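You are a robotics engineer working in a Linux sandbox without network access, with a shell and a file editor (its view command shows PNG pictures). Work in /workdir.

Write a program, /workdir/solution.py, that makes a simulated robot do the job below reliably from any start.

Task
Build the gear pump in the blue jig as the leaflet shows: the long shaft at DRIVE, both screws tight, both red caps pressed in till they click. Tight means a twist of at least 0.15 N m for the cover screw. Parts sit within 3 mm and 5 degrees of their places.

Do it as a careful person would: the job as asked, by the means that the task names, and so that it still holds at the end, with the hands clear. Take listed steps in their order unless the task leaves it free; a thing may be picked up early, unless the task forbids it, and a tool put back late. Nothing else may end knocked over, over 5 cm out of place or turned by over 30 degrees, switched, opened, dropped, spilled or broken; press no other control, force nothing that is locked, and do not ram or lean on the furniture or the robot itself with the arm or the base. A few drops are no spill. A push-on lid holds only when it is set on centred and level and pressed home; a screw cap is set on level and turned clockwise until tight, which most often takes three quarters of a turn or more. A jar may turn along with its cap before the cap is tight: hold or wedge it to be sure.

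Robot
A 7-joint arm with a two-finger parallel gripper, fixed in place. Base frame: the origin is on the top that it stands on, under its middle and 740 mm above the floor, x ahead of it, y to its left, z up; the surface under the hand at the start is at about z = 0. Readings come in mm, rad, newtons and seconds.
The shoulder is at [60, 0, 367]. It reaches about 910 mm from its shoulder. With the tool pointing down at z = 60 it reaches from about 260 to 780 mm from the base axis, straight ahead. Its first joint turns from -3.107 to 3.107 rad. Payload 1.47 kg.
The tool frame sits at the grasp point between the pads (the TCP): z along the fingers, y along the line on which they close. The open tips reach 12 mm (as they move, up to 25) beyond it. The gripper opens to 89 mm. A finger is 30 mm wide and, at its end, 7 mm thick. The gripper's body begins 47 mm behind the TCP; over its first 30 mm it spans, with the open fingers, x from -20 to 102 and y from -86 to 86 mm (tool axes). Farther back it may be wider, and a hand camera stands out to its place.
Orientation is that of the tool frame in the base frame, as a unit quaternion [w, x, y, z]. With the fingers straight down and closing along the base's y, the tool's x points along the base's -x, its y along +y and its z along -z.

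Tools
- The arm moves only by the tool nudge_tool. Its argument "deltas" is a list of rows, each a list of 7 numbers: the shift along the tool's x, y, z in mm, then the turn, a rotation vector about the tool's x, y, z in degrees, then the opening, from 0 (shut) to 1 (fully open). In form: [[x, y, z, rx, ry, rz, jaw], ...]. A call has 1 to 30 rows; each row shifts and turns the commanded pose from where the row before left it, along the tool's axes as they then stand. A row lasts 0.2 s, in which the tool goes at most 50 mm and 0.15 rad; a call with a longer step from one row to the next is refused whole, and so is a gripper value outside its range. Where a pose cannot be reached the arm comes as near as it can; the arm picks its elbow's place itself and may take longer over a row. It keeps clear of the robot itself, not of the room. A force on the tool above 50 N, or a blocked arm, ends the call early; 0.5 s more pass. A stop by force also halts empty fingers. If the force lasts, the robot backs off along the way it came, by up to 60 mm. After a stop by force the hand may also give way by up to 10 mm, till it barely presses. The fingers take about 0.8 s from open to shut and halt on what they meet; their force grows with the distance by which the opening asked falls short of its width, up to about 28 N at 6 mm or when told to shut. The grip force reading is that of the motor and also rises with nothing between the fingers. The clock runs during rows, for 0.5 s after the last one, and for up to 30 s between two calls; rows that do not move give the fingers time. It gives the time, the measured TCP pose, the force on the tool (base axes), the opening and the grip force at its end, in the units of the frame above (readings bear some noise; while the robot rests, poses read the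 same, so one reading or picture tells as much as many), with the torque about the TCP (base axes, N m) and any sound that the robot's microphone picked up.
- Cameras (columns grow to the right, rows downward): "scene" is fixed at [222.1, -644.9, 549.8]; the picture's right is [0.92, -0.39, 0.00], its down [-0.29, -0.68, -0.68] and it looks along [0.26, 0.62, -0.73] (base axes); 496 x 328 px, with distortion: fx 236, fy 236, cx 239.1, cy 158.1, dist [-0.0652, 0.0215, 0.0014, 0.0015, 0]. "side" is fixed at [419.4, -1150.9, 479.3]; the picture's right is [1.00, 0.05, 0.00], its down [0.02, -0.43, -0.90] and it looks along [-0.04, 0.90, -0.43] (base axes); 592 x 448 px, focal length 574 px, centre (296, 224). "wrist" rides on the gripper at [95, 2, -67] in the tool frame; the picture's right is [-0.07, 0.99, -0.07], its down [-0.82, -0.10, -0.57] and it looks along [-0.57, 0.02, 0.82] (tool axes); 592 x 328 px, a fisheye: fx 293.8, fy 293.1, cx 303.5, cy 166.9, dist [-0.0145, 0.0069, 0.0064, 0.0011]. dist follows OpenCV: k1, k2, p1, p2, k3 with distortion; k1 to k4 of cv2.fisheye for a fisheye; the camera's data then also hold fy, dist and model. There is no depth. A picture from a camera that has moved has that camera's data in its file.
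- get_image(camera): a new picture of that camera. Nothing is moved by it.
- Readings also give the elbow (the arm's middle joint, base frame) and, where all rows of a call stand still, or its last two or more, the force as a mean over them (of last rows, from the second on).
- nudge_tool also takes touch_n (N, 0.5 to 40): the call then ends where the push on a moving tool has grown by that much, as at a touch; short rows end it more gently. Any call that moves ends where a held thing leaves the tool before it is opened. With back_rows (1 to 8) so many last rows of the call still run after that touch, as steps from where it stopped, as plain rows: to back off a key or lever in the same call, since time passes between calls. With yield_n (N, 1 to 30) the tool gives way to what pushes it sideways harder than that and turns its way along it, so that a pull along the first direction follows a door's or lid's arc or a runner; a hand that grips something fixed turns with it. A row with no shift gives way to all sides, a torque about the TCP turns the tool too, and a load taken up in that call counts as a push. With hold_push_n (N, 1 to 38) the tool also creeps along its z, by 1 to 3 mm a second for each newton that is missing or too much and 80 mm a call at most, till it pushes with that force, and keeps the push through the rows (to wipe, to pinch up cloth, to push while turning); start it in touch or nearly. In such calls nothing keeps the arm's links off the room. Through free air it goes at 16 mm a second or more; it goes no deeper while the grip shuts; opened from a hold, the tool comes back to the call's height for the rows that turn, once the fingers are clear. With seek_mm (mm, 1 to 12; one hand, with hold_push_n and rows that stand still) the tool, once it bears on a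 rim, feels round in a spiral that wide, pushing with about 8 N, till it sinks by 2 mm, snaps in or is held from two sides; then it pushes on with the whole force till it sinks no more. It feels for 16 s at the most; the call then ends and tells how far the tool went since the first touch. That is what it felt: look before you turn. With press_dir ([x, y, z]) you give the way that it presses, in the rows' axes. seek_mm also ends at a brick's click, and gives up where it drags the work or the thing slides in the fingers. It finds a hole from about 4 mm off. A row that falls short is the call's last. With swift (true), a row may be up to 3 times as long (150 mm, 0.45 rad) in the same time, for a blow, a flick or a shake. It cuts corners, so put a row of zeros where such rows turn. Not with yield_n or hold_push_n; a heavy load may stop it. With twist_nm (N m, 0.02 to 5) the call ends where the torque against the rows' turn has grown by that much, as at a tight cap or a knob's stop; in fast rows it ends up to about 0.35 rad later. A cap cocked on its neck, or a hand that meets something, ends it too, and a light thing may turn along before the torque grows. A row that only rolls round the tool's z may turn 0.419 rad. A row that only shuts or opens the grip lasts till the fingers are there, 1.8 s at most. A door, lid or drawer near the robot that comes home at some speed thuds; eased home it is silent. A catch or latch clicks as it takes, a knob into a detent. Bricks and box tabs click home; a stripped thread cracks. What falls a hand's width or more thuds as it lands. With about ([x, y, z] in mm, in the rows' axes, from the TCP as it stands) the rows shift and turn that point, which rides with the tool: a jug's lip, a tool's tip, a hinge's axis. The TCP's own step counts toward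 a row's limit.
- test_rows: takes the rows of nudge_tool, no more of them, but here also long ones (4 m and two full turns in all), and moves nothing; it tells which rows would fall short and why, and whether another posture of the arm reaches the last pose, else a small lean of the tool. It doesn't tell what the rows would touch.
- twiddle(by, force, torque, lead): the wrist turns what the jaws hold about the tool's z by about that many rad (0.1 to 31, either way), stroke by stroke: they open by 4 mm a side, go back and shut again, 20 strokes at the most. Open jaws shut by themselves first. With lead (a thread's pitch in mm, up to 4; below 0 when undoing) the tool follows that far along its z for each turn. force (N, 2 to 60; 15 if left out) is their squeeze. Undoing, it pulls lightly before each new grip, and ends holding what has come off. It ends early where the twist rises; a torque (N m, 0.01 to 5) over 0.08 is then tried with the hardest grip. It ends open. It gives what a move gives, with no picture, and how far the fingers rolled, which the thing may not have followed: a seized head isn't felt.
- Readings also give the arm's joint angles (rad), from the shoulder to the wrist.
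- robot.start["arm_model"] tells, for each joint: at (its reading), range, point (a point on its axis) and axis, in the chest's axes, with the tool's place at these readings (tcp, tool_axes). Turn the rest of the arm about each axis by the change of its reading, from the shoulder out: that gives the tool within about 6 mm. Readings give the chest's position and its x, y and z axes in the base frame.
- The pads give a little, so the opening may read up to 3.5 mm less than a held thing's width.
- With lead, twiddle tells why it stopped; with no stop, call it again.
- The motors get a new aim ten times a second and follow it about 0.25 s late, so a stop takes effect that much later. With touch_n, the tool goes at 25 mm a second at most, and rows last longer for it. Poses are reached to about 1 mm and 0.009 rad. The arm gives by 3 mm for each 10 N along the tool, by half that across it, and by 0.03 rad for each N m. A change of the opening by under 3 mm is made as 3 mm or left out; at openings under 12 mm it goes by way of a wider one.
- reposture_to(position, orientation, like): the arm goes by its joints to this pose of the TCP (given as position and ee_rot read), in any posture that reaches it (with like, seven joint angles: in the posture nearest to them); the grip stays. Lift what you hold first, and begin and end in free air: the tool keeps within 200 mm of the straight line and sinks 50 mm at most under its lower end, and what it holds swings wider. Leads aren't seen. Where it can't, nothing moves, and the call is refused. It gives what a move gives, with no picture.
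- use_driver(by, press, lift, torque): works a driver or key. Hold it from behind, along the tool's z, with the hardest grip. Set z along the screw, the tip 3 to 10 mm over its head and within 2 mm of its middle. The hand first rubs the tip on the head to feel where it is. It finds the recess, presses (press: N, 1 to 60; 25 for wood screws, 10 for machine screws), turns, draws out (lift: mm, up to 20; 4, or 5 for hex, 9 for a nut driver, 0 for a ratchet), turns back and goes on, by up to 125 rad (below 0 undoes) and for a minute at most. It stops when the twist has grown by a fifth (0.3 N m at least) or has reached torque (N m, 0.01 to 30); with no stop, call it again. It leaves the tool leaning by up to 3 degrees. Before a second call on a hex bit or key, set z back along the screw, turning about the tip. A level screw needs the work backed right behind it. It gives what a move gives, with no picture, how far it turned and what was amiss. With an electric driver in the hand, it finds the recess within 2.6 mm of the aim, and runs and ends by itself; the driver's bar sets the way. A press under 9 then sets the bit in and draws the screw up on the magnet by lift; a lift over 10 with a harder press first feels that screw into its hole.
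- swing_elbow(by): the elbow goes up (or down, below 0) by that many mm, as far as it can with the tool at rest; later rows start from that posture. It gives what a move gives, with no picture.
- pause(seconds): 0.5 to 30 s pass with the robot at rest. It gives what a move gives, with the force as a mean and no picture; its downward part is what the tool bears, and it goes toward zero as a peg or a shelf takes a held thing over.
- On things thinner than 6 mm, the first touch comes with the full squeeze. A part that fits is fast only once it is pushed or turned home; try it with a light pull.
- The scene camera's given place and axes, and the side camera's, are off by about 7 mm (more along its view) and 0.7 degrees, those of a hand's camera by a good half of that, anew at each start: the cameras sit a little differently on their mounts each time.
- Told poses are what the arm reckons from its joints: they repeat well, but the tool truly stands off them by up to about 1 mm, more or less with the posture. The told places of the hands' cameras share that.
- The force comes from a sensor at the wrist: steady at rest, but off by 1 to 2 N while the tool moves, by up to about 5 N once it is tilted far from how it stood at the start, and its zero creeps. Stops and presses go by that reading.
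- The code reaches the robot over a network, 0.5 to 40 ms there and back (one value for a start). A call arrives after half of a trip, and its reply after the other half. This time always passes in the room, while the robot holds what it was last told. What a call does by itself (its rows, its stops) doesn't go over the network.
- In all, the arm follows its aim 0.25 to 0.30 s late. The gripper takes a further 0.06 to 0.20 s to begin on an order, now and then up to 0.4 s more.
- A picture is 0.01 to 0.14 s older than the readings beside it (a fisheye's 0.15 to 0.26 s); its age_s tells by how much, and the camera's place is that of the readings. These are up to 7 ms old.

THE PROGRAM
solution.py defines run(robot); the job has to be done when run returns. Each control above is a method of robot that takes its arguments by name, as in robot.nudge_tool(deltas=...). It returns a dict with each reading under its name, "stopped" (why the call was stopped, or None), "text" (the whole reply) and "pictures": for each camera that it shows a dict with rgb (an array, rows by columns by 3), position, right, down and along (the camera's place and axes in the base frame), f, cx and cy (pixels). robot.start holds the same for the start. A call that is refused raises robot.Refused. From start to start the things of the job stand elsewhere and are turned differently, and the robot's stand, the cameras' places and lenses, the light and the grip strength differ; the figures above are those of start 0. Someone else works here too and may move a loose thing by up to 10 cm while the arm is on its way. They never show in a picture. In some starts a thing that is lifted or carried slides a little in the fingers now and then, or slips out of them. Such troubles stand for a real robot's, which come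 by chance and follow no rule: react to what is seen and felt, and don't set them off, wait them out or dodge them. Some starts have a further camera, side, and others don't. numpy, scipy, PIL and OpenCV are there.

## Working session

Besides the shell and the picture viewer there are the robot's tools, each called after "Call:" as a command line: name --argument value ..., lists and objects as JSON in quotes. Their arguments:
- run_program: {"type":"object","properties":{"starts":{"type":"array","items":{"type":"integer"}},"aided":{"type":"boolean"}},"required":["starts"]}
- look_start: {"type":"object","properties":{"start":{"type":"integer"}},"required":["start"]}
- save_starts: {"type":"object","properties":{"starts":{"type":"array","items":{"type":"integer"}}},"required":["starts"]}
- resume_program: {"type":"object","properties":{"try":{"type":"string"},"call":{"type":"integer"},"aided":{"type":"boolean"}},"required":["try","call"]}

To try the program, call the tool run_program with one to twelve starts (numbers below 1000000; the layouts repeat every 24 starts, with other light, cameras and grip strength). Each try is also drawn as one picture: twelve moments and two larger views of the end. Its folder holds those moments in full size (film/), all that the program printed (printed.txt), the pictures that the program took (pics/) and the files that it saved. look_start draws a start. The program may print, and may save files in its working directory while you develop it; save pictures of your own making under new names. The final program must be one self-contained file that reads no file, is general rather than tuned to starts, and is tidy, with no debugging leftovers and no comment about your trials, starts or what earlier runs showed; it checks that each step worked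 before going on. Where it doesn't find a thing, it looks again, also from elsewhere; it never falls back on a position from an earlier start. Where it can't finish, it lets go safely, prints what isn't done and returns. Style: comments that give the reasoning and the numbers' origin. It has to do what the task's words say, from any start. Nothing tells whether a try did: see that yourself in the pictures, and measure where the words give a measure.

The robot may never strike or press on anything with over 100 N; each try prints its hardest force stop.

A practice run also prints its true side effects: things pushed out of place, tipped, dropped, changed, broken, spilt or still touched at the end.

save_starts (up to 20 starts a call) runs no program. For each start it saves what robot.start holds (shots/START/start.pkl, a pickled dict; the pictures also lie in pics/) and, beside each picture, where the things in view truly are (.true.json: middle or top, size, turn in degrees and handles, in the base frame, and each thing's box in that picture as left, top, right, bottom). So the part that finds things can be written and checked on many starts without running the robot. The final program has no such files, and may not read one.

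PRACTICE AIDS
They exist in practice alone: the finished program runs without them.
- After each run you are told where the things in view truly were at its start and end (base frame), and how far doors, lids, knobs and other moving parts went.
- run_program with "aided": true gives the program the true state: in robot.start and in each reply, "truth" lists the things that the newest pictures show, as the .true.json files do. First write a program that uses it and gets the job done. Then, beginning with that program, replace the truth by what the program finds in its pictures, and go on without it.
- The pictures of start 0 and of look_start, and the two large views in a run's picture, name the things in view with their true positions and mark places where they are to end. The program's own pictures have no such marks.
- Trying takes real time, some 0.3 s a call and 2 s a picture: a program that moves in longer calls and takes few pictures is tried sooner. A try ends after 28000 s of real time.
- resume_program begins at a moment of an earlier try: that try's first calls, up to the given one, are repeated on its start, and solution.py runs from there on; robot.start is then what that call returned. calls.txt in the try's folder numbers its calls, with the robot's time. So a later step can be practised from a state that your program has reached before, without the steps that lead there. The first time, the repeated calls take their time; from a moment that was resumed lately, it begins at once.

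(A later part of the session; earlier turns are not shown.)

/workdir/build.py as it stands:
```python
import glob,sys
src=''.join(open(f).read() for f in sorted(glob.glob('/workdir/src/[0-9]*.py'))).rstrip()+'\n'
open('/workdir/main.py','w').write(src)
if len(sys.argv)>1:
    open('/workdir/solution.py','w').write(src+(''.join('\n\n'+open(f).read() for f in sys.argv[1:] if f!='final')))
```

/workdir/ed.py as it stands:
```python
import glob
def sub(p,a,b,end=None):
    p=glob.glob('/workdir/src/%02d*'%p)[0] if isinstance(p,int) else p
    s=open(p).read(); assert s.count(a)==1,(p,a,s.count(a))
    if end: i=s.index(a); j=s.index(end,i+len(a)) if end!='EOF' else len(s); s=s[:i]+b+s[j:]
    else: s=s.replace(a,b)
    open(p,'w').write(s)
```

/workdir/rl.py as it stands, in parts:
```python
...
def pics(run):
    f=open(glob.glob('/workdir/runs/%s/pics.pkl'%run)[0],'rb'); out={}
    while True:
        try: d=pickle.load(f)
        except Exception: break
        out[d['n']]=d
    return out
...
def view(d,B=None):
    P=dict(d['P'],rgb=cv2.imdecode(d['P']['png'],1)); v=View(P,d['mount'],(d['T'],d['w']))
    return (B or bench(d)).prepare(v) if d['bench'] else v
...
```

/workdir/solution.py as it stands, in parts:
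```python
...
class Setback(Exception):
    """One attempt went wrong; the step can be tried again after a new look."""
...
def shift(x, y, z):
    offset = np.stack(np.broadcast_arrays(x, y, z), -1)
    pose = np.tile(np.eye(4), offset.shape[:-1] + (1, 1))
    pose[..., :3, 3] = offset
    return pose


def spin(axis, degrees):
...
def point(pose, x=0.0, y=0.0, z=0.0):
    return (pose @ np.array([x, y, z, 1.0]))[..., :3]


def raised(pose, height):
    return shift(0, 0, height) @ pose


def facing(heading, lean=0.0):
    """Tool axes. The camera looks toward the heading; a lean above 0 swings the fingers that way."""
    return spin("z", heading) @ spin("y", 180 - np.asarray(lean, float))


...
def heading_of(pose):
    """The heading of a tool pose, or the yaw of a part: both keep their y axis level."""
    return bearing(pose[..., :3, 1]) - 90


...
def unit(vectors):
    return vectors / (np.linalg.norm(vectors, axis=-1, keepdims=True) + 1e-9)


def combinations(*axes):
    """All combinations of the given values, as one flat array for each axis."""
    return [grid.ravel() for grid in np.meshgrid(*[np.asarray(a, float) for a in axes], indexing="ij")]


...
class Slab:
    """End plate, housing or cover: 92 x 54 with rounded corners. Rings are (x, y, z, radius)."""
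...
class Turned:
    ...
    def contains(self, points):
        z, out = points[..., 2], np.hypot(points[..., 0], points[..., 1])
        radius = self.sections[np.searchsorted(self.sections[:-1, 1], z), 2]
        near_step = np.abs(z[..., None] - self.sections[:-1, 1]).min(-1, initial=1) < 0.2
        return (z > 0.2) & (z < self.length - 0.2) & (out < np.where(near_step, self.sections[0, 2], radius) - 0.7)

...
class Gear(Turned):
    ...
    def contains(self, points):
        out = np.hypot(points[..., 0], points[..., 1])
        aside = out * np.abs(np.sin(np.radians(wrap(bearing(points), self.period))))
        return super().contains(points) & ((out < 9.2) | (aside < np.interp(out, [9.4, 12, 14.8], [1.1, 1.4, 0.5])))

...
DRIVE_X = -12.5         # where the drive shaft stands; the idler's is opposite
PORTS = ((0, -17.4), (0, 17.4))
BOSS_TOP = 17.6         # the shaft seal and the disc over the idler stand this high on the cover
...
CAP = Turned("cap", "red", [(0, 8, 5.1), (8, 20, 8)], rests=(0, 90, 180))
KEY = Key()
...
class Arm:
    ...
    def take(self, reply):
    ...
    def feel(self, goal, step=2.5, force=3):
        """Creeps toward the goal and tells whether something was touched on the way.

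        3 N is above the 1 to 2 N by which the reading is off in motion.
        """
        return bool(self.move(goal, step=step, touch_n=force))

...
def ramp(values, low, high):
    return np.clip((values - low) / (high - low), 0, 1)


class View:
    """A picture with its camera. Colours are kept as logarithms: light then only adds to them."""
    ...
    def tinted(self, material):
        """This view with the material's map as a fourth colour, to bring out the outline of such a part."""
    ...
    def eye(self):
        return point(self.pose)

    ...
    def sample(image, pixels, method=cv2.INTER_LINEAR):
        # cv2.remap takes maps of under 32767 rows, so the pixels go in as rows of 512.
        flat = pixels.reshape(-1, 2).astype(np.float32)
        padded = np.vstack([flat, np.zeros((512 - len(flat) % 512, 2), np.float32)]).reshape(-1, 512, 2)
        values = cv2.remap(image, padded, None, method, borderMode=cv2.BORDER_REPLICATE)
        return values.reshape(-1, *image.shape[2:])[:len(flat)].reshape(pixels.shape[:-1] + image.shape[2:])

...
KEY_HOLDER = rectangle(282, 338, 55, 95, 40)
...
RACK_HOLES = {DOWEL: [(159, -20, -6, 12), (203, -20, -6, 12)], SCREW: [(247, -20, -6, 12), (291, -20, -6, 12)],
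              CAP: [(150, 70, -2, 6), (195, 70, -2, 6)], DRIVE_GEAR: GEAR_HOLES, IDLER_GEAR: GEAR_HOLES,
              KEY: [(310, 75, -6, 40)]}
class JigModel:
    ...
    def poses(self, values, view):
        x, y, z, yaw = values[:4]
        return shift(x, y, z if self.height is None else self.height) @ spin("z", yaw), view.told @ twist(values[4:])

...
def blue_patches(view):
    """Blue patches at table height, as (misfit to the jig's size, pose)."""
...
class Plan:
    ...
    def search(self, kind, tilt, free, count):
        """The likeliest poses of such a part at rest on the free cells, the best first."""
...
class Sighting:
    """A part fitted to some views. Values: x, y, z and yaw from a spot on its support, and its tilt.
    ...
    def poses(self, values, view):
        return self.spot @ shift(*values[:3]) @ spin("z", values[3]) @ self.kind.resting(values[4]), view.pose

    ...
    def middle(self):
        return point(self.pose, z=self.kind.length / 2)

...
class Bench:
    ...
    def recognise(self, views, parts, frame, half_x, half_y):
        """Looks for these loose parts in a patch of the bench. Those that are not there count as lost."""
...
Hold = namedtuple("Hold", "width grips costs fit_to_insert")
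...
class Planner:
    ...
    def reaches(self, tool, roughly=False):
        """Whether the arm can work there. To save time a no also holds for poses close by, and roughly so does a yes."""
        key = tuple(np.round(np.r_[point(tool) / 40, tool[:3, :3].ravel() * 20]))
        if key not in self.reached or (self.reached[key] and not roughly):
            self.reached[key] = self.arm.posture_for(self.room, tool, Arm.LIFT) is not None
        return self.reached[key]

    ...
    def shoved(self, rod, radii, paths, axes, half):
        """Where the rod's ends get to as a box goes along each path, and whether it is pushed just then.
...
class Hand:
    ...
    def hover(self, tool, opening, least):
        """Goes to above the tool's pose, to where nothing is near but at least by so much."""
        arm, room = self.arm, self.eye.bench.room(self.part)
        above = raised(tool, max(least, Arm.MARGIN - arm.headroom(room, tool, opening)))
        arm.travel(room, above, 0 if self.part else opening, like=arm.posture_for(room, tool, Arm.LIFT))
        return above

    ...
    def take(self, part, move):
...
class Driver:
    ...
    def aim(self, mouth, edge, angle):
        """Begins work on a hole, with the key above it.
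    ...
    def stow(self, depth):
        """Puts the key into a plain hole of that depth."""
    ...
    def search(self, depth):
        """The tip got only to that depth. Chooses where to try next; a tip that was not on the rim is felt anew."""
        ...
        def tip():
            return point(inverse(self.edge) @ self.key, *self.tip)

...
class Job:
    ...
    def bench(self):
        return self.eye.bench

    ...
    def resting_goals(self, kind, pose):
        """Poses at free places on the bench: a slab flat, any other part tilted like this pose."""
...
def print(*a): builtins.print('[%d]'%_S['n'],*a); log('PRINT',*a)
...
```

```bash
cd /workdir && cp -r src v/src_bak11 && cat > e91.py <<'E'
from ed import sub
sub(2,'''        return super().contains(points) & ((out < 9.2) | (aside < np.interp(out, [9.4, 12, 14.8], [1.1, 1.4, 0.5])))
''','''        in_tooth = aside < np.interp(out, [9.4, 12, 14.8], [1.1, 1.4, 0.5])
        return super().contains(points) & ((out < 9.2) | in_tooth)
''')
sub(2,'''        rows = [np.c_[self.corners + self.spans / 2 + [0, 0, z], self.spans] for z in ([high] if above else [low, high])]
''','''        faces = [high] if above else [low, high]
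        rows = [np.c_[self.corners + self.spans / 2 + [0, 0, z], self.spans] for z in faces]
''')
sub(2,'''COVER = Slab("cover", "grey", 16, [(DRIVE_X, 0, BOSS_TOP, 8.9), (DRIVE_X, 0, BOSS_TOP, 6.2), (-DRIVE_X, 0, BOSS_TOP, 8.2)]
             + [(x, y, 16, 5.6) for x, y in PORTS], period=360)
''','''COVER = Slab("cover", "grey", 16, BOSSES + [(x, y, 16, 5.6) for x, y in PORTS], period=360)
''')
sub(2,'''stand this high on the cover
''','''stand this high on the cover
BOSSES = [(DRIVE_X, 0, BOSS_TOP, 8.9), (DRIVE_X, 0, BOSS_TOP, 6.2), (-DRIVE_X, 0, BOSS_TOP, 8.2)]
''')
sub(3,'''            if sunk > 2 and self.force[2] < 1 and self.height > floor:      # it has come free, so the next stop is felt for
''','''            if sunk > 2 and self.force[2] < 1 and self.height > floor:
                # It has come free, so the next stop is felt for.
''')
sub(3,'''            self.take(self.robot.nudge_tool(deltas=rows[first:first + 30], **options))
''','''            try:
                self.take(self.robot.nudge_tool(deltas=rows[first:first + 30], **options))
            except self.robot.Refused as refusal:
                raise Setback(f"the robot refused a move ({refusal})") from refusal
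''')
sub(4,'''        across, along = (np.mean((self.sample(self.colour, pixels + way) - self.sample(self.colour, pixels - way)) ** 2, -1)
                         for way in (normals, normals[..., ::-1] * [1, -1]))
''','''        def change(way):
            return np.mean((self.sample(self.colour, pixels + way) - self.sample(self.colour, pixels - way)) ** 2, -1)

        across, along = change(normals), change(normals[..., ::-1] * [1, -1])
''')
sub(5,'''            self.levels[height] = {key: np.pad((image / total).astype(np.uint8), self.PAD) for key, image in sums.items()}
''','''            self.levels[height] = {key: np.pad((image / total).astype(np.uint8), self.PAD)
                                   for key, image in sums.items()}
''')
sub(5,'''        quality = found / length * np.prod([ramp(sum(values) / (len(values) + 1), 0.15, 0.6) for values in fits.values()])
''','''        colour = np.prod([ramp(sum(values) / (len(values) + 1), 0.15, 0.6) for values in fits.values()])
        quality = found / length * colour
''')
sub(6,'''        poses = [part.seen.pose if part.seen else part.laid if part.seat is None else self.pump @ part.seat for part in parts]
''','''        poses = [self.pose_of(part) for part in parts]
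''')
sub(6,'''    def part_obstacles(self, parts):
''','''    def pose_of(self, part):
        """Where the part is, or None if it is lost."""
        if part.seen:
            return part.seen.pose
        return part.laid if part.seat is None else self.pump @ part.seat

    def part_obstacles(self, parts):
''')
sub(7,'''        patches = [patch for picture in self.arm.robot.start["pictures"].values() for patch in blue_patches(View(picture))]
''','''        pictures = self.arm.robot.start["pictures"].values()
        patches = [patch for picture in pictures for patch in blue_patches(View(picture))]
''')
sub(7,'''                levels[round(part.seen.spot[2, 3] - bench.top[2, 3]) if part.seen and part.seen.floor == -np.inf else 0].append(part)
''','''                lies = part.seen and part.seen.floor == -np.inf
                levels[round(part.seen.spot[2, 3] - bench.top[2, 3]) if lies else 0].append(part)
''')
sub(7,'''            found = [part for part in near if part.kind is kind and part.seen and np.linalg.norm(part.where - centre) < 25]
''','''            found = [part for part in near
                     if part.kind is kind and part.seen and np.linalg.norm(part.where - centre) < 25]
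''')
sub(7,'''        seen = max((Sighting([view.tinted(part.kind.material)], part.kind, spot, 0, top[2] - 2, (2, 1.5)) for spot in spots),
''','''        views = [view.tinted(part.kind.material)]
        seen = max((Sighting(views, part.kind, spot, 0, top[2] - 2, (2, 1.5)) for spot in spots),
''')
sub(8,'''        widest = 154 if lying else 49
        anchor, lean, aside, depth = combinations(anchors, range(-widest, widest + 1, 7), range(-12, 13, 2), range(-3, 12))
''','''        leans = range(-154, 155, 7) if lying else range(-49, 50, 7)
        anchor, lean, aside, depth = combinations(anchors, leans, range(-12, 13, 2), range(-3, 12))
''')
sub(8,'''        holds.append(Hold(width, grips[firm], (14 / contact + off_centre / 10)[firm], high == kind.length or kind is KEY))
''','''        costs = 14 / contact + off_centre / 10
        holds.append(Hold(width, grips[firm], costs[firm], high == kind.length or kind is KEY))
''')
sub(8,'''    BLADES = {(15, 6): facing(0) @ spin("x", [0, 16, -16, 30, -30, 44, -44]), (7, 6): facing(90, [-22, -38, -55, 22, 36])}
''','''    BLADES = {(15, 6): facing(0) @ spin("x", [0, 16, -16, 30, -30, 44, -44]),
              (7, 6): facing(90, [-22, -38, -55, 22, 36])}
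''')
sub(8,'''        """Whether the arm can work there. To save time a no also holds for poses close by, and roughly so does a yes."""
''','''        """Whether the arm can work there. To save time a no holds for poses close by, and roughly so does a yes."""
''')
sub(8,'''        return next(((goals.poses[k], gap) for _, k, gap in sorted(options) if self.reaches(raised(tools[k], gap))), None)
''','''        for _, k, gap in sorted(options):
            if self.reaches(raised(tools[k], gap)):
                return goals.poses[k], gap
        return None
''')
sub(8,'''        for heading, (half, slants) in itertools.product(heading_of(frame) + np.arange(0, 180, 15), self.BLADES.items()):
''','''        headings = heading_of(frame) + np.arange(0, 180, 15)
        for heading, (half, slants) in itertools.product(headings, self.BLADES.items()):
''')
sub(8,'''            normal, weights = unit(gaps[each, depths.argmax(1)] + 0.1 * ahead), self.ALONG_ROD[depths.argmax(1), :, None]
''','''            deepest = depths.argmax(1)
            normal, weights = unit(gaps[each, deepest] + 0.1 * ahead), self.ALONG_ROD[deepest, :, None]
''')
sub(8,'''            rods = rods + self.ALONG_ROD.T @ (unit(space @ around) * sunk) / np.maximum(1, self.ALONG_ROD.T @ (sunk > 0))
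''','''            back = unit(space @ around) * sunk
            rods = rods + self.ALONG_ROD.T @ back / np.maximum(1, self.ALONG_ROD.T @ (sunk > 0))
''')
sub(9,'''        """A lift and a level shift, mostly none, that bring the hand and the other points out from under the stand's plate."""
''','''        """A lift and a level shift (mostly none) that get the hand and the other points out from under the stand."""
''')
sub(9,'''            # Bushes and dowels weigh next to nothing, the end plate 2 N and the housing 4. More is the pump coming along.
''','''            # Bushes and dowels weigh next to nothing, the end plate 2 N, the housing 4. More is the pump coming along.
''')
sub(9,'''        if arm.height - start[2, 3] > max(1, part.seen.middle[2] - part.seen.spot[2, 3] - 3):     # it would pass over the part
''','''        # Fingers that were stopped at about the height of the part's middle would pass over it.
        if arm.height - start[2, 3] > max(1, part.seen.middle[2] - part.seen.spot[2, 3] - 3):
''')
sub(9,'''        move = self.move
        self.hover(move.goal @ move.grip, move.width, 70 - self.driver.tip[2])
        self.driver.aim(point(self.eye.bench.jig, 310, 75, 40), self.eye.bench.jig @ shift(282, 63, 40) @ spin("z", 180), 0)
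        self.driver.stow(46)
''','''        """Puts the key that is held by its handle back into the holder, whose near end serves to feel the tip."""
        jig, move = self.eye.bench.jig, self.move
        x, y, bottom, top = RACK_HOLES[KEY][0]
        self.hover(move.goal @ move.grip, move.width, 70 - self.driver.tip[2])
        self.driver.aim(point(jig, x, y, top), jig @ shift(KEY_HOLDER[0, 0], y - 12, top) @ spin("z", 180), 0)
        self.driver.stow(top - bottom)
''')
sub(10,'''        """For a part that the fingers cannot get round: a close neighbour is laid elsewhere, or else the part is shoved."""
''','''        """For a part that the fingers cannot get round: a close neighbour is laid elsewhere, or the part is shoved."""
''')
sub(10,'''            choices += [self.resting_goals(kind, spin("y", tilt)) for tilt in ((120, -120) if kind is CAP else (90, -90))]
''','''            # What stands on its head is first laid on its side.
            tilts = (120, -120) if kind is CAP else (90, -90)
            choices += [self.resting_goals(kind, spin("y", tilt)) for tilt in tilts]
''')
sub(10,'''        except CannotFinish:
            self.arm.feel(raised(self.arm.pose, -self.arm.height), step=5)
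''','''        except CannotFinish:
            # As a last resort it is set down on whatever lies under it.
            with contextlib.suppress(Setback):
                self.arm.feel(raised(self.arm.pose, -self.arm.height), step=5)
''')
sub(1,'import copy\n','import contextlib\nimport copy\n')
E
PYTHONPATH=. python3 e91.py && python3 build.py final && awk 'length>120{print FILENAME":"FNR":"length}' src/*.py; cat > lint.py <<'E'
import ast,re,collections
src=open('solution.py').read(); t=ast.parse(src)
loads=collections.Counter([n.id for n in ast.walk(t) if isinstance(n,ast.Name) and isinstance(n.ctx,ast.Load)]+[n.attr for n in ast.walk(t) if isinstance(n,ast.Attribute) and isinstance(n.ctx,ast.Load)])
for n in ast.walk(t):
    if isinstance(n,(ast.FunctionDef,ast.ClassDef)) and not loads[n.name] and n.name!='__init__': print('unused def',n.name)
    if isinstance(n,ast.Attribute) and isinstance(n.ctx,ast.Store) and not loads[n.attr]: print('unused attr',n.attr)
    if isinstance(n,ast.Name) and isinstance(n.ctx,ast.Store) and not loads[n.id] and n.id!='_': print('unused name',n.id)
    if isinstance(n,(ast.Import,ast.ImportFrom)):
        for a in n.names:
            if not loads[a.asname or a.name]: print('unused import',a.name)
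    if isinstance(n,ast.FunctionDef):
        L={m.id for m in ast.walk(n) if isinstance(m,ast.Name) and isinstance(m.ctx,ast.Load)}
        S={m.id for m in ast.walk(n) if isinstance(m,ast.Name) and isinstance(m.ctx,ast.Store)}|{a.arg for a in n.args.args}
        u=S-L-{'_','self'}
        if u: print('unused local',n.name,n.lineno,u)
for i,l in enumerate(src.splitlines(),1):
    if re.search(r'\b(trial|start \d|starts|run \d|debug|TODO|truth|open\()',l): print(i,l.strip()[:110])
    if l!=l.rstrip(): print('trailing',i)
E
python3 lint.py; grep -n "print(" solution.py; wc solution.py
```

```text
unused local edges 187 {'held', 'eye'}
unused local swatches 190 {'eye'}
unused local yaws 193 {'tilt'}
unused local resting 196 {'tilt'}
unused local section_edges 236 {'above'}
unused local edges 321 {'held'}
unused local swatches 328 {'eye'}
551 self.sounds += " ".join(line for line in reply.get("text", "").splitlines() if line.startswith("heard"))
944 def misses(trial):
947 pose, camera = model.poses(trial, view)
951 values = least_squares(lambda trial: np.r_[misses(trial) * weights, 0.3 * (trial - start) / spread],
1993 starts, ends = np.moveaxis(rods[order], 2, 0)
1994 poses = (shift(*np.moveaxis(starts, -1, 0)) @ spin("z", bearing(ends - starts) - bearing(rod[1] - rod[0]))
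2331 # The handle starts 27 mm above the pads' end, and 13 mm at the tip is a lean of 7 degrees.
2116:            print(f"taking the {part.kind.name} back: {trouble}")
2528:                print(f"{what}: {trouble}")
2726:        print("The pump is built.")
2729:        print(f"Stopped: {trouble}. Not done: {', '.join(left)}.")
  2730  18170 145296 solution.py
```

```bash
cd /workdir && time ./par t19.py 12 9 22 1 27 5 2>&1 | cut -c1-200; diff <(cat v/src_bak11/[0-9]*.py) solution.py | grep -c '^[<>]'; cat > t75.py <<'E'
from rl import *
run='056_start95'; D=pics(run); ks=[k for k in D if 'close_views' in D[k]['tag']]
for a,b in [ks[0:2],ks[8:10],ks[-2:]]:
    B=bench(D[b]); V=[view(D[k],B) for k in (a,b)]
    c=point(D[b]['T'],z=90); near=[p for p in B.parts if p.seen and np.linalg.norm((p.where-c)[:2])<70]
    B.recognise(V,near,shift(*near[0].where[:2],B.top[2,3]),100,100)
    print(b,[(p.kind.name,p.seen and round(p.seen.evidence,1)) for p in near])
E
python3 t75.py; grep RECOG runs/056_start95/log.txt | awk '$1==90||$1==177' | cut -c1-100;  grep RECOG runs/056_start95/log.txt | tail -1 | cut -c1-100; tail -32 solution.py
```

```text
12 14s screw T86[355  28] a9 RLS
22 8s cap T90[119   0] a-40 LPS
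27 24s cap T90[262  30] a147 LUS
9 9s idler gear T54[ 317 -118] a45 LUS
1 11s cap T90[140  29] a158 LPS
5 10s 
102
90 [('end plate', np.float64(14.8))]
177 [('bush', np.float64(6.8))]
1357 [('cap', np.float64(3.4))]
  90  145.5 RECOGNISE 2 views 0s end plate [-35.6  96.5  -1. ] T0 ev14.8
 177  256.8 RECOGNISE 2 views 0s bush [ 24.9 -70.3  -3. ] T0 ev6.8
1357 1993.0 RECOGNISE 2 views 0s cap [ 82.3 113.2  -2. ] T90 ev3.4
    def put_key_back(self):
        """Sees to it that the key stands in its holder."""
        self.clear_hand()
        for _ in range(4):
            key = self.eye.find(KEY)
            if key.seen.floor > -np.inf:
                return
            self.advance(key, KEY_BACK)
        raise Setback("the key does not go back into its holder")

    def retire(self):
        """Leaves the hand empty, open and well above the bench."""
        try:
            self.persist(self.clear_hand, "putting the part down", 2)
        except CannotFinish:
            # As a last resort it is set down on whatever lies under it.
            with contextlib.suppress(Setback):
                self.arm.feel(raised(self.arm.pose, -self.arm.height), step=5)
            self.hand.let_go()
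        self.arm.move(raised(self.arm.pose, max(10, 200 - self.arm.height)))
        self.arm.jaws(60)


def run(robot):
    job = Job(robot)
    try:
        job.build()
        print("The pump is built.")
    except CannotFinish as trouble:
        left = [step.kind.name for step in STEPS if step not in job.done]
        print(f"Stopped: {trouble}. Not done: {', '.join(left)}.")
    job.retire()
real	0m46.091s
user	1m15.008s
sys	0m0.721s
```

Call:
run_program --starts '[97,98,100,101,102,104,106,107,108,109]'

```text
start 97: the program ran to its end; ended at 1026 s after 673 calls; force stops 0; side effects: none; picture: runs/057_start97/film.png
truly, at the start (base frame, mm): pump end plate middle [433.0, -114.0, 1.0], turned 156.0 degrees; pump housing middle [525.0, 79.0, 1.0], turned -176.0 degrees; drive gear middle [541.0, -123.0, 26.0], turned -73.0 degrees; idler gear middle [756.0, -62.0, 7.0], turned -44.0 degrees; pump cover middle [367.0, 58.0, 1.0], turned 82.0 degrees; bearing bush middle [343.0, -97.0, -1.0], turned 104.0 degrees; pump dowel middle [628.0, -18.0, 17.0], turned 0.0 degrees; bearing bush middle [344.0, -51.0, -1.0], turned 93.0 degrees; pump dowel middle [672.0, -18.0, 17.0], turned 0.0 degrees; cover screw middle [721.0, 118.0, -3.0], turned -98.0 degrees; cover screw middle [827.0, -106.0, -3.0], turned 22.0 degrees; port cap middle [609.0, 31.0, 0.0], turned -22.0 degrees; port cap middle [650.0, 25.0, 0.0], turned -131.0 degrees
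truly, at the end (base frame, mm): pump end plate middle [460.0, 70.0, 31.0], turned -167.0 degrees; pump housing middle [457.0, 84.0, 17.0], turned -166.0 degrees; drive gear middle [429.0, 107.0, 7.0], turned 49.0 degrees; idler gear middle [455.0, 119.0, 7.0], turned 15.0 degrees; pump cover middle [469.0, 2.0, 11.0], turned 0.0 degrees; bearing bush middle [471.0, 74.0, 30.0], turned -122.0 degrees; pump dowel middle [422.0, 86.0, 30.0], turned 7.0 degrees; bearing bush middle [447.0, 70.0, 29.0], turned -97.0 degrees; pump dowel middle [492.0, 77.0, 10.0], turned 14.0 degrees; cover screw middle [721.0, 118.0, -3.0], turned -98.0 degrees; cover screw middle [827.0, -106.0, -3.0], turned 22.0 degrees; port cap middle [609.0, 31.0, 0.0], turned -22.0 degrees; port cap middle [650.0, 25.0, 0.0], turned -131.0 degrees; leaflet middle [583.0, 289.0, 125.0], turned 3.0 degrees; yellow hex key middle [779.0, 76.0, 54.0], turned 0.0 degrees
cover: the fingers met something on their way down
cover: it does not seem to be where it was
cover: the fingers met something on their way down
cover: it is not in its seat (felt -3.8 mm off its height)
cover: the fingers can neither take the part nor shove it
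cover: the fingers can neither take the part nor shove it
cover: the fingers can neither take the part nor shove it
cover: the fingers can neither take the part nor shove it
cover: the fingers can neither take the part nor shove it
cover: the fingers can neither take the part nor shove it
cover: the fingers can neither take the part nor shove it
cover: the fingers can neither take the part nor shove it
cover: the fingers can neither take the part nor shove it
cover: the fingers can neither take the part nor shove it
cover: the fingers can neither take the part nor shove it
cover: the fingers can neither take the part nor shove it
cover: the fingers can neither take the part nor shove it
cover: the fingers can neither take the part nor shove it
cover: the fingers can neither take the part nor shove it
cover: the fingers can neither take the part nor shove it
Stopped: cover: no success in 20 attempts. Not done: cover, screw, screw, cap, cap.

start 98: the program ran to its end; ended at 1893 s after 1233 calls; force stops 0; side effects: none; picture: runs/057_start98/film.png
truly, at the start (base frame, mm): pump end plate middle [179.0, -274.0, 1.0], turned -44.0 degrees; pump housing middle [222.0, -380.0, 1.0], turned -122.0 degrees; drive gear middle [323.0, -632.0, 3.0], turned -35.0 degrees; idler gear middle [383.0, -471.0, 13.0], turned -42.0 degrees; pump cover middle [276.0, -118.0, 1.0], turned 50.0 degrees; bearing bush middle [367.0, -228.0, -1.0], turned 25.0 degrees; pump dowel middle [422.0, -450.0, 17.0], turned -43.0 degrees; bearing bush middle [147.0, -132.0, -1.0], turned 16.0 degrees; pump dowel middle [455.0, -480.0, 17.0], turned -43.0 degrees; cover screw middle [487.0, -509.0, 20.0], turned -43.0 degrees; cover screw middle [520.0, -539.0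, 20.0], turned -43.0 degrees; port cap middle [495.0, -297.0, 0.0], turned -121.0 degrees; port cap middle [523.0, -468.0, 0.0], turned -59.0 degrees; yellow hex key middle [598.0, -482.0, 54.0], turned -43.0 degrees; leaflet middle [556.0, -122.0, 125.0], turned -44.0 degrees
truly, at the end (base frame, mm): pump end plate middle [319.0, -327.0, 11.0], turned -43.0 degrees; pump housing middle [319.0, -327.0, 29.0], turned -43.0 degrees; drive gear middle [310.0, -318.0, 42.0], turned 99.0 degrees; idler gear middle [328.0, -335.0, 29.0], turned -22.0 degrees; pump cover middle [319.0, -326.0, 47.0], turned -43.0 degrees; bearing bush middle [309.0, -319.0, 13.0], turned 11.0 degrees; pump dowel middle [284.0, -316.0, 27.0], turned -41.0 degrees; bearing bush middle [328.0, -335.0, 13.0], turned 33.0 degrees; pump dowel middle [354.0, -337.0, 27.0], turned -43.0 degrees; cover screw middle [332.0, -361.0, 38.0], turned -54.0 degrees; cover screw middle [305.0, -293.0, 38.0], turned -84.0 degrees; port cap middle [307.0, -339.0, 56.0], turned -119.0 degrees; port cap middle [331.0, -314.0, 56.0], turned 14.0 degrees; leaflet middle [556.0, -122.0, 125.0], turned -44.0 degrees; yellow hex key middle [599.0, -481.0, 54.0], turned -42.0 degrees
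bush: the part slipped out of the fingers
drive gear: it does not seem to be where it was
cover: it does not seem to be where it was
tightening the screws: the part slipped out of the fingers
tightening the screws: the key has slid in the fingers and is taken anew
The pump is built.

start 100: the program ran to its end; ended at 1517 s after 987 calls; force stops 0; side effects: none; picture: runs/057_start100/film.png
truly, at the start (base frame, mm): pump end plate middle [214.0, -289.0, 2.0], turned 145.0 degrees; pump housing middle [397.0, -269.0, 2.0], turned 124.0 degrees; drive gear middle [398.0, -421.0, 6.0], turned 133.0 degrees; idler gear middle [431.0, -536.0, 14.0], turned 67.0 degrees; pump cover middle [230.0, -447.0, 2.0], turned -7.0 degrees; bearing bush middle [233.0, -154.0, 0.0], turned 87.0 degrees; pump dowel middle [441.0, -469.0, 18.0], turned -49.0 degrees; bearing bush middle [339.0, -414.0, 0.0], turned 32.0 degrees; pump dowel middle [470.0, -502.0, 18.0], turned -49.0 degrees; cover screw middle [542.0, -520.0, -2.0], turned 8.0 degrees; cover screw middle [549.0, -650.0, -2.0], turned -176.0 degrees; port cap middle [501.0, -264.0, 1.0], turned 65.0 degrees; port cap middle [586.0, -423.0, 1.0], turned -61.0 degrees; leaflet middle [621.0, -176.0, 126.0], turned -52.0 degrees; yellow hex key middle [612.0, -520.0, 55.0], turned -49.0 degrees
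truly, at the end (base frame, mm): pump end plate middle [351.0, -336.0, 12.0], turned 131.0 degrees; pump housing middle [351.0, -336.0, 30.0], turned 131.0 degrees; drive gear middle [342.0, -327.0, 43.0], turned 101.0 degrees; idler gear middle [359.0, -346.0, 30.0], turned 106.0 degrees; pump cover middle [351.0, -336.0, 48.0], turned -49.0 degrees; bearing bush middle [359.0, -346.0, 14.0], turned 81.0 degrees; pump dowel middle [317.0, -322.0, 28.0], turned -49.0 degrees; bearing bush middle [342.0, -327.0, 14.0], turned 123.0 degrees; pump dowel middle [384.0, -351.0, 28.0], turned -49.0 degrees; cover screw middle [341.0, -301.0, 39.0], turned 84.0 degrees; cover screw middle [360.0, -372.0, 39.0], turned 179.0 degrees; port cap middle [337.0, -347.0, 57.0], turned -139.0 degrees; port cap middle [364.0, -324.0, 57.0], turned 33.0 degrees; leaflet middle [621.0, -176.0, 126.0], turned -52.0 degrees; yellow hex key middle [612.0, -520.0, 55.0], turned -48.0 degrees
bush: it does not seem to be where it was
drive gear: it does not seem to be where it was
screw: the jaws shut to 8.1 mm instead of 48.0
The pump is built.

start 101: the program ran to its end; ended at 1407 s after 911 calls; force stops 0; side effects: none; picture: runs/057_start101/film.png
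truly, at the start (base frame, mm): pump end plate middle [348.0, -131.0, 4.0], turned -112.0 degrees; pump housing middle [137.0, -200.0, 4.0], turned 35.0 degrees; drive gear middle [260.0, -497.0, 29.0], turned 168.0 degrees; idler gear middle [301.0, -539.0, 16.0], turned 49.0 degrees; pump cover middle [202.0, -374.0, 4.0], turned -146.0 degrees; bearing bush middle [345.0, -262.0, 2.0], turned 178.0 degrees; pump dowel middle [378.0, -406.0, 20.0], turned -46.0 degrees; bearing bush middle [262.0, -96.0, 2.0], turned -85.0 degrees; pump dowel middle [409.0, -438.0, 20.0], turned -46.0 degrees; cover screw middle [411.0, -539.0, 0.0], turned -33.0 degrees; cover screw middle [349.0, -597.0, 0.0], turned -125.0 degrees; port cap middle [454.0, -316.0, 3.0], turned 58.0 degrees; port cap middle [410.0, -375.0, 3.0], turned -70.0 degrees; leaflet middle [452.0, 13.0, 128.0], turned -46.0 degrees
truly, at the end (base frame, mm): pump end plate middle [282.0, -277.0, 14.0], turned -47.0 degrees; pump housing middle [282.0, -277.0, 32.0], turned 133.0 degrees; drive gear middle [274.0, -268.0, 45.0], turned -143.0 degrees; idler gear middle [291.0, -287.0, 32.0], turned 68.0 degrees; pump cover middle [282.0, -277.0, 50.0], turned -46.0 degrees; bearing bush middle [273.0, -268.0, 16.0], turned 82.0 degrees; pump dowel middle [248.0, -264.0, 30.0], turned -46.0 degrees; bearing bush middle [291.0, -286.0, 16.0], turned -171.0 degrees; pump dowel middle [316.0, -290.0, 30.0], turned -36.0 degrees; cover screw middle [293.0, -312.0, 41.0], turned -166.0 degrees; cover screw middle [271.0, -242.0, 41.0], turned -26.0 degrees; port cap middle [270.0, -289.0, 59.0], turned -124.0 degrees; port cap middle [295.0, -265.0, 59.0], turned -4.0 degrees; leaflet middle [452.0, 13.0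, 128.0], turned -46.0 degrees; yellow hex key middle [550.0, -449.0, 57.0], turned -46.0 degrees
The pump is built.

start 102: the program ran to its end; ended at 1356 s after 885 calls; force stops 0; side effects: none; picture: runs/057_start102/film.png
truly, at the start (base frame, mm): pump end plate middle [206.0, -340.0, 1.0], turned 127.0 degrees; pump housing middle [159.0, -208.0, 1.0], turned -36.0 degrees; drive gear middle [361.0, -460.0, 26.0], turned -164.0 degrees; idler gear middle [393.0, -576.0, 6.0], turned 130.0 degrees; pump cover middle [317.0, -127.0, 1.0], turned 167.0 degrees; bearing bush middle [343.0, -412.0, -1.0], turned 46.0 degrees; pump dowel middle [453.0, -424.0, 17.0], turned -44.0 degrees; bearing bush middle [235.0, -245.0, -1.0], turned 49.0 degrees; pump dowel middle [485.0, -454.0, 17.0], turned -44.0 degrees; cover screw middle [517.0, -485.0, 20.0], turned -44.0 degrees; cover screw middle [506.0, -603.0, -3.0], turned 126.0 degrees; port cap middle [540.0, -270.0, 0.0], turned 62.0 degrees; port cap middle [591.0, -323.0, 0.0], turned 67.0 degrees
truly, at the end (base frame, mm): pump end plate middle [352.0, -299.0, 11.0], turned 136.0 degrees; pump housing middle [352.0, -299.0, 29.0], turned -44.0 degrees; drive gear middle [343.0, -290.0, 42.0], turned -130.0 degrees; idler gear middle [361.0, -307.0, 29.0], turned 22.0 degrees; pump cover middle [352.0, -299.0, 47.0], turned -44.0 degrees; bearing bush middle [361.0, -308.0, 13.0], turned 57.0 degrees; pump dowel middle [318.0, -287.0, 27.0], turned -43.0 degrees; bearing bush middle [343.0, -290.0, 13.0], turned 58.0 degrees; pump dowel middle [387.0, -311.0, 27.0], turned -44.0 degrees; cover screw middle [365.0, -334.0, 38.0], turned -71.0 degrees; cover screw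 middle [340.0, -265.0, 38.0], turned 89.0 degrees; port cap middle [340.0, -311.0, 56.0], turned -137.0 degrees; port cap middle [365.0, -286.0, 56.0], turned -22.0 degrees; leaflet middle [510.0, -43.0, 125.0], turned -43.0 degrees; yellow hex key middle [628.0, -460.0, 54.0], turned -44.0 degrees
The pump is built.

start 104: the program ran to its end; ended at 1577 s after 1015 calls; force stops 0; side effects: none; picture: runs/057_start104/film.png
truly, at the start (base frame, mm): pump end plate middle [222.0, -197.0, -1.0], turned -44.0 degrees; pump housing middle [276.0, -376.0, -1.0], turned 88.0 degrees; drive gear middle [304.0, -505.0, 24.0], turned 34.0 degrees; idler gear middle [439.0, -597.0, 11.0], turned 116.0 degrees; pump cover middle [311.0, -122.0, -1.0], turned -60.0 degrees; bearing bush middle [105.0, -250.0, -3.0], turned 117.0 degrees; pump dowel middle [436.0, -401.0, 15.0], turned -47.0 degrees; bearing bush middle [328.0, 29.0, -3.0], turned -42.0 degrees; pump dowel middle [466.0, -433.0, 15.0], turned -47.0 degrees; cover screw middle [352.0, -578.0, -5.0], turned -154.0 degrees; cover screw middle [507.0, -597.0, -5.0], turned 131.0 degrees; port cap middle [458.0, -319.0, -2.0], turned 118.0 degrees; port cap middle [506.0, -381.0, -2.0], turned 118.0 degrees
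truly, at the end (base frame, mm): pump end plate middle [343.0, -271.0, 9.0], turned -48.0 degrees; pump housing middle [343.0, -271.0, 27.0], turned 132.0 degrees; drive gear middle [334.0, -261.0, 40.0], turned 50.0 degrees; idler gear middle [351.0, -280.0, 27.0], turned 161.0 degrees; pump cover middle [343.0, -271.0, 45.0], turned -47.0 degrees; bearing bush middle [334.0, -261.0, 11.0], turned 160.0 degrees; pump dowel middle [309.0, -257.0, 25.0], turned -53.0 degrees; bearing bush middle [351.0, -280.0, 11.0], turned -100.0 degrees; pump dowel middle [377.0, -284.0, 25.0], turned -39.0 degrees; cover screw middle [353.0, -306.0, 36.0], turned -128.0 degrees; cover screw middle [333.0, -235.0, 36.0], turned 42.0 degrees; port cap middle [330.0, -283.0, 55.0], turned -125.0 degrees; port cap middle [356.0, -259.0, 54.0], turned -16.0 degrees; leaflet middle [622.0, -125.0, 123.0], turned -65.0 degrees; yellow hex key middle [609.0, -447.0, 52.0], turned -47.0 degrees
housing: it does not seem to be where it was
The pump is built.

start 106: the program ran to its end; ended at 1571 s after 1012 calls; force stops 0; side effects: none; picture: runs/057_start106/film.png
truly, at the start (base frame, mm): pump end plate middle [220.0, -191.0, 2.0], turned -30.0 degrees; pump housing middle [224.0, -392.0, 2.0], turned -124.0 degrees; drive gear middle [360.0, -495.0, 33.0], turned -50.0 degrees; idler gear middle [322.0, -553.0, 14.0], turned 137.0 degrees; pump cover middle [446.0, -230.0, 2.0], turned -47.0 degrees; bearing bush middle [365.0, -235.0, 0.0], turned -51.0 degrees; pump dowel middle [422.0, -428.0, 18.0], turned -50.0 degrees; bearing bush middle [271.0, -524.0, 0.0], turned 32.0 degrees; pump dowel middle [450.0, -462.0, 18.0], turned -50.0 degrees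; cover screw middle [457.0, -617.0, -2.0], turned -129.0 degrees; cover screw middle [577.0, -595.0, -2.0], turned -164.0 degrees; port cap middle [544.0, -299.0, 1.0], turned 164.0 degrees; port cap middle [569.0, -345.0, 1.0], turned 87.0 degrees; leaflet middle [607.0, -120.0, 125.0], turned -45.0 degrees; yellow hex key middle [592.0, -482.0, 55.0], turned -50.0 degrees
truly, at the end (base frame, mm): pump end plate middle [334.0, -294.0, 12.0], turned -50.0 degrees; pump housing middle [335.0, -294.0, 30.0], turned -50.0 degrees; drive gear middle [327.0, -284.0, 43.0], turned -6.0 degrees; idler gear middle [342.0, -303.0, 30.0], turned 175.0 degrees; pump cover middle [335.0, -294.0, 48.0], turned -51.0 degrees; bearing bush middle [327.0, -284.0, 14.0], turned -137.0 degrees; pump dowel middle [301.0, -278.0, 28.0], turned -57.0 degrees; bearing bush middle [342.0, -303.0, 14.0], turned 57.0 degrees; pump dowel middle [368.0, -309.0, 28.0], turned -40.0 degrees; cover screw middle [343.0, -329.0, 39.0], turned 139.0 degrees; cover screw middle [326.0, -258.0, 39.0], turned 86.0 degrees; port cap middle [321.0, -305.0, 57.0], turned -140.0 degrees; port cap middle [349.0, -283.0, 57.0], turned -16.0 degrees; leaflet middle [607.0, -120.0, 125.0], turned -45.0 degrees; yellow hex key middle [592.0, -482.0, 55.0], turned -50.0 degrees
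screw: it does not seem to be where it was
The pump is built.

start 107: the program ran to its end; ended at 1393 s after 927 calls; force stops 0; side effects: none; picture: runs/057_start107/film.png
truly, at the start (base frame, mm): pump end plate middle [341.0, -204.0, 3.0], turned -54.0 degrees; pump housing middle [111.0, -291.0, 3.0], turned -44.0 degrees; drive gear middle [230.0, -509.0, 28.0], turned -115.0 degrees; idler gear middle [413.0, -647.0, 15.0], turned 71.0 degrees; pump cover middle [166.0, -377.0, 3.0], turned -117.0 degrees; bearing bush middle [299.0, -444.0, 1.0], turned -14.0 degrees; pump dowel middle [416.0, -462.0, 19.0], turned -44.0 degrees; bearing bush middle [192.0, -457.0, 1.0], turned 102.0 degrees; pump dowel middle [447.0, -492.0, 19.0], turned -44.0 degrees; cover screw middle [417.0, -527.0, -1.0], turned 119.0 degrees; cover screw middle [552.0, -623.0, -1.0], turned -82.0 degrees; port cap middle [445.0, -269.0, 2.0], turned 3.0 degrees; port cap middle [448.0, -326.0, 2.0], turned 71.0 degrees; leaflet middle [533.0, -117.0, 127.0], turned -42.0 degrees
truly, at the end (base frame, mm): pump end plate middle [315.0, -337.0, 13.0], turned -44.0 degrees; pump housing middle [314.0, -337.0, 31.0], turned -44.0 degrees; drive gear middle [305.0, -328.0, 44.0], turned -58.0 degrees; idler gear middle [323.0, -346.0, 31.0], turned 96.0 degrees; pump cover middle [314.0, -337.0, 49.0], turned -44.0 degrees; bearing bush middle [306.0, -328.0, 15.0], turned -12.0 degrees; pump dowel middle [280.0, -325.0, 29.0], turned -44.0 degrees; bearing bush middle [324.0, -346.0, 15.0], turned 118.0 degrees; pump dowel middle [349.0, -348.0, 29.0], turned -44.0 degrees; cover screw middle [327.0, -372.0, 40.0], turned -153.0 degrees; cover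 screw middle [302.0, -302.0, 40.0], turned 36.0 degrees; port cap middle [326.0, -324.0, 58.0], turned -4.0 degrees; port cap middle [302.0, -349.0, 58.0], turned -133.0 degrees; leaflet middle [533.0, -117.0, 127.0], turned -42.0 degrees; yellow hex key middle [590.0, -498.0, 56.0], turned -44.0 degrees
The pump is built.

start 108: the program ran to its end; ended at 1491 s after 939 calls; force stops 0; side effects: none; picture: runs/057_start108/film.png
truly, at the start (base frame, mm): pump end plate middle [191.0, -329.0, -1.0], turned 13.0 degrees; pump housing middle [378.0, -149.0, -1.0], turned 167.0 degrees; drive gear middle [342.0, -473.0, 24.0], turned 142.0 degrees; idler gear middle [460.0, -531.0, 17.0], turned -46.0 degrees; pump cover middle [154.0, -158.0, -1.0], turned 141.0 degrees; bearing bush middle [292.0, -436.0, -3.0], turned 20.0 degrees; pump dowel middle [475.0, -418.0, 15.0], turned -46.0 degrees; bearing bush middle [470.0, -233.0, -3.0], turned -54.0 degrees; pump dowel middle [506.0, -449.0, 15.0], turned -46.0 degrees; cover screw middle [584.0, -444.0, -5.0], turned -2.0 degrees; cover screw middle [646.0, -526.0, -5.0], turned -144.0 degrees; port cap middle [517.0, -245.0, -2.0], turned 146.0 degrees; port cap middle [565.0, -381.0, 8.0], turned -46.0 degrees; leaflet middle [571.0, -71.0, 123.0], turned -50.0 degrees; yellow hex key middle [649.0, -460.0, 52.0], turned -46.0 degrees
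truly, at the end (base frame, mm): pump end plate middle [379.0, -289.0, 9.0], turned -46.0 degrees; pump housing middle [379.0, -289.0, 27.0], turned 134.0 degrees; drive gear middle [370.0, -280.0, 40.0], turned -178.0 degrees; idler gear middle [388.0, -298.0, 27.0], turned -40.0 degrees; pump cover middle [379.0, -289.0, 45.0], turned -46.0 degrees; bearing bush middle [387.0, -298.0, 11.0], turned 43.0 degrees; pump dowel middle [345.0, -276.0, 25.0], turned -42.0 degrees; bearing bush middle [370.0, -280.0, 11.0], turned -71.0 degrees; pump dowel middle [413.0, -302.0, 25.0], turned -41.0 degrees; cover screw middle [390.0, -324.0, 36.0], turned -159.0 degrees; cover screw middle [368.0, -254.0, 36.0], turned -179.0 degrees; port cap middle [367.0, -301.0, 54.0], turned -137.0 degrees; port cap middle [392.0, -277.0, 54.0], turned -25.0 degrees; leaflet middle [571.0, -71.0, 123.0], turned -50.0 degrees; yellow hex key middle [648.0, -460.0, 52.0], turned -46.0 degrees
cover: it does not seem to be where it was
The pump is built.

start 109: the program ran to its end; ended at 3897 s after 2918 calls; force stops 1, the hardest at 50 N; side effects: none; picture: runs/057_start109/film.png
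truly, at the start (base frame, mm): pump end plate middle [342.0, 84.0, 3.0], turned 112.0 degrees; pump housing middle [205.0, -173.0, 3.0], turned 98.0 degrees; drive gear middle [382.0, -342.0, 7.0], turned 128.0 degrees; idler gear middle [324.0, -481.0, 10.0], turned -27.0 degrees; pump cover middle [255.0, -350.0, 3.0], turned 136.0 degrees; bearing bush middle [237.0, -264.0, 1.0], turned -159.0 degrees; pump dowel middle [430.0, -364.0, 19.0], turned -45.0 degrees; bearing bush middle [475.0, -354.0, 1.0], turned -106.0 degrees; pump dowel middle [461.0, -395.0, 19.0], turned -45.0 degrees; cover screw middle [462.0, -443.0, -1.0], turned -167.0 degrees; cover screw middle [545.0, -540.0, -1.0], turned 148.0 degrees; port cap middle [461.0, -211.0, 2.0], turned 17.0 degrees; port cap middle [508.0, -222.0, 2.0], turned -159.0 degrees; yellow hex key middle [604.0, -402.0, 56.0], turned -45.0 degrees; leaflet middle [636.0, -97.0, 126.0], turned -50.0 degrees
truly, at the end (base frame, mm): pump end plate middle [330.0, -238.0, 13.0], turned 135.0 degrees; pump housing middle [416.0, -138.0, 3.0], turned 165.0 degrees; drive gear middle [382.0, -342.0, 7.0], turned 128.0 degrees; idler gear middle [324.0, -481.0, 10.0], turned -27.0 degrees; pump cover middle [255.0, -350.0, 3.0], turned 136.0 degrees; bearing bush middle [321.0, -229.0, 15.0], turned -142.0 degrees; pump dowel middle [229.0, -288.0, -1.0], turned 62.0 degrees; bearing bush middle [339.0, -247.0, 15.0], turned 169.0 degrees; pump dowel middle [347.0, -252.0, 27.0], turned -118.0 degrees; cover screw middle [462.0, -443.0, -1.0], turned -167.0 degrees; cover screw middle [545.0, -540.0, -1.0], turned 148.0 degrees; port cap middle [461.0, -211.0, 2.0], turned 17.0 degrees; port cap middle [508.0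, -222.0, 2.0], turned -159.0 degrees; leaflet middle [636.0, -97.0, 126.0], turned -50.0 degrees; yellow hex key middle [604.0, -402.0, 56.0], turned -45.0 degrees
dowel: it stands 6.1 mm proud
housing: it has keeled over between the fingers
housing: it has keeled over between the fingers
housing: it hangs 5.1 mm above its seat
housing: it has keeled over between the fingers
housing: it has keeled over between the fingers
housing: it hangs 8.1 mm above its seat
housing: it hangs 5.5 mm above its seat
housing: the part slipped out of the fingers
housing: it hangs 5.2 mm above its seat
housing: it hangs 5.4 mm above its seat
housing: it hangs 5.7 mm above its seat
housing: it hangs 5.5 mm above its seat
housing: it hangs 5.8 mm above its seat
housing: it hangs 5.8 mm above its seat
housing: it hangs 5.6 mm above its seat
housing: it hangs 5.2 mm above its seat
housing: it hangs 4.9 mm above its seat
housing: it hangs 5.6 mm above its seat
housing: it hangs 5.4 mm above its seat
housing: it hangs 5.1 mm above its seat
Stopped: housing: no success in 20 attempts. Not done: housing, drive gear, idler gear, cover, screw, screw, cap, cap.
```

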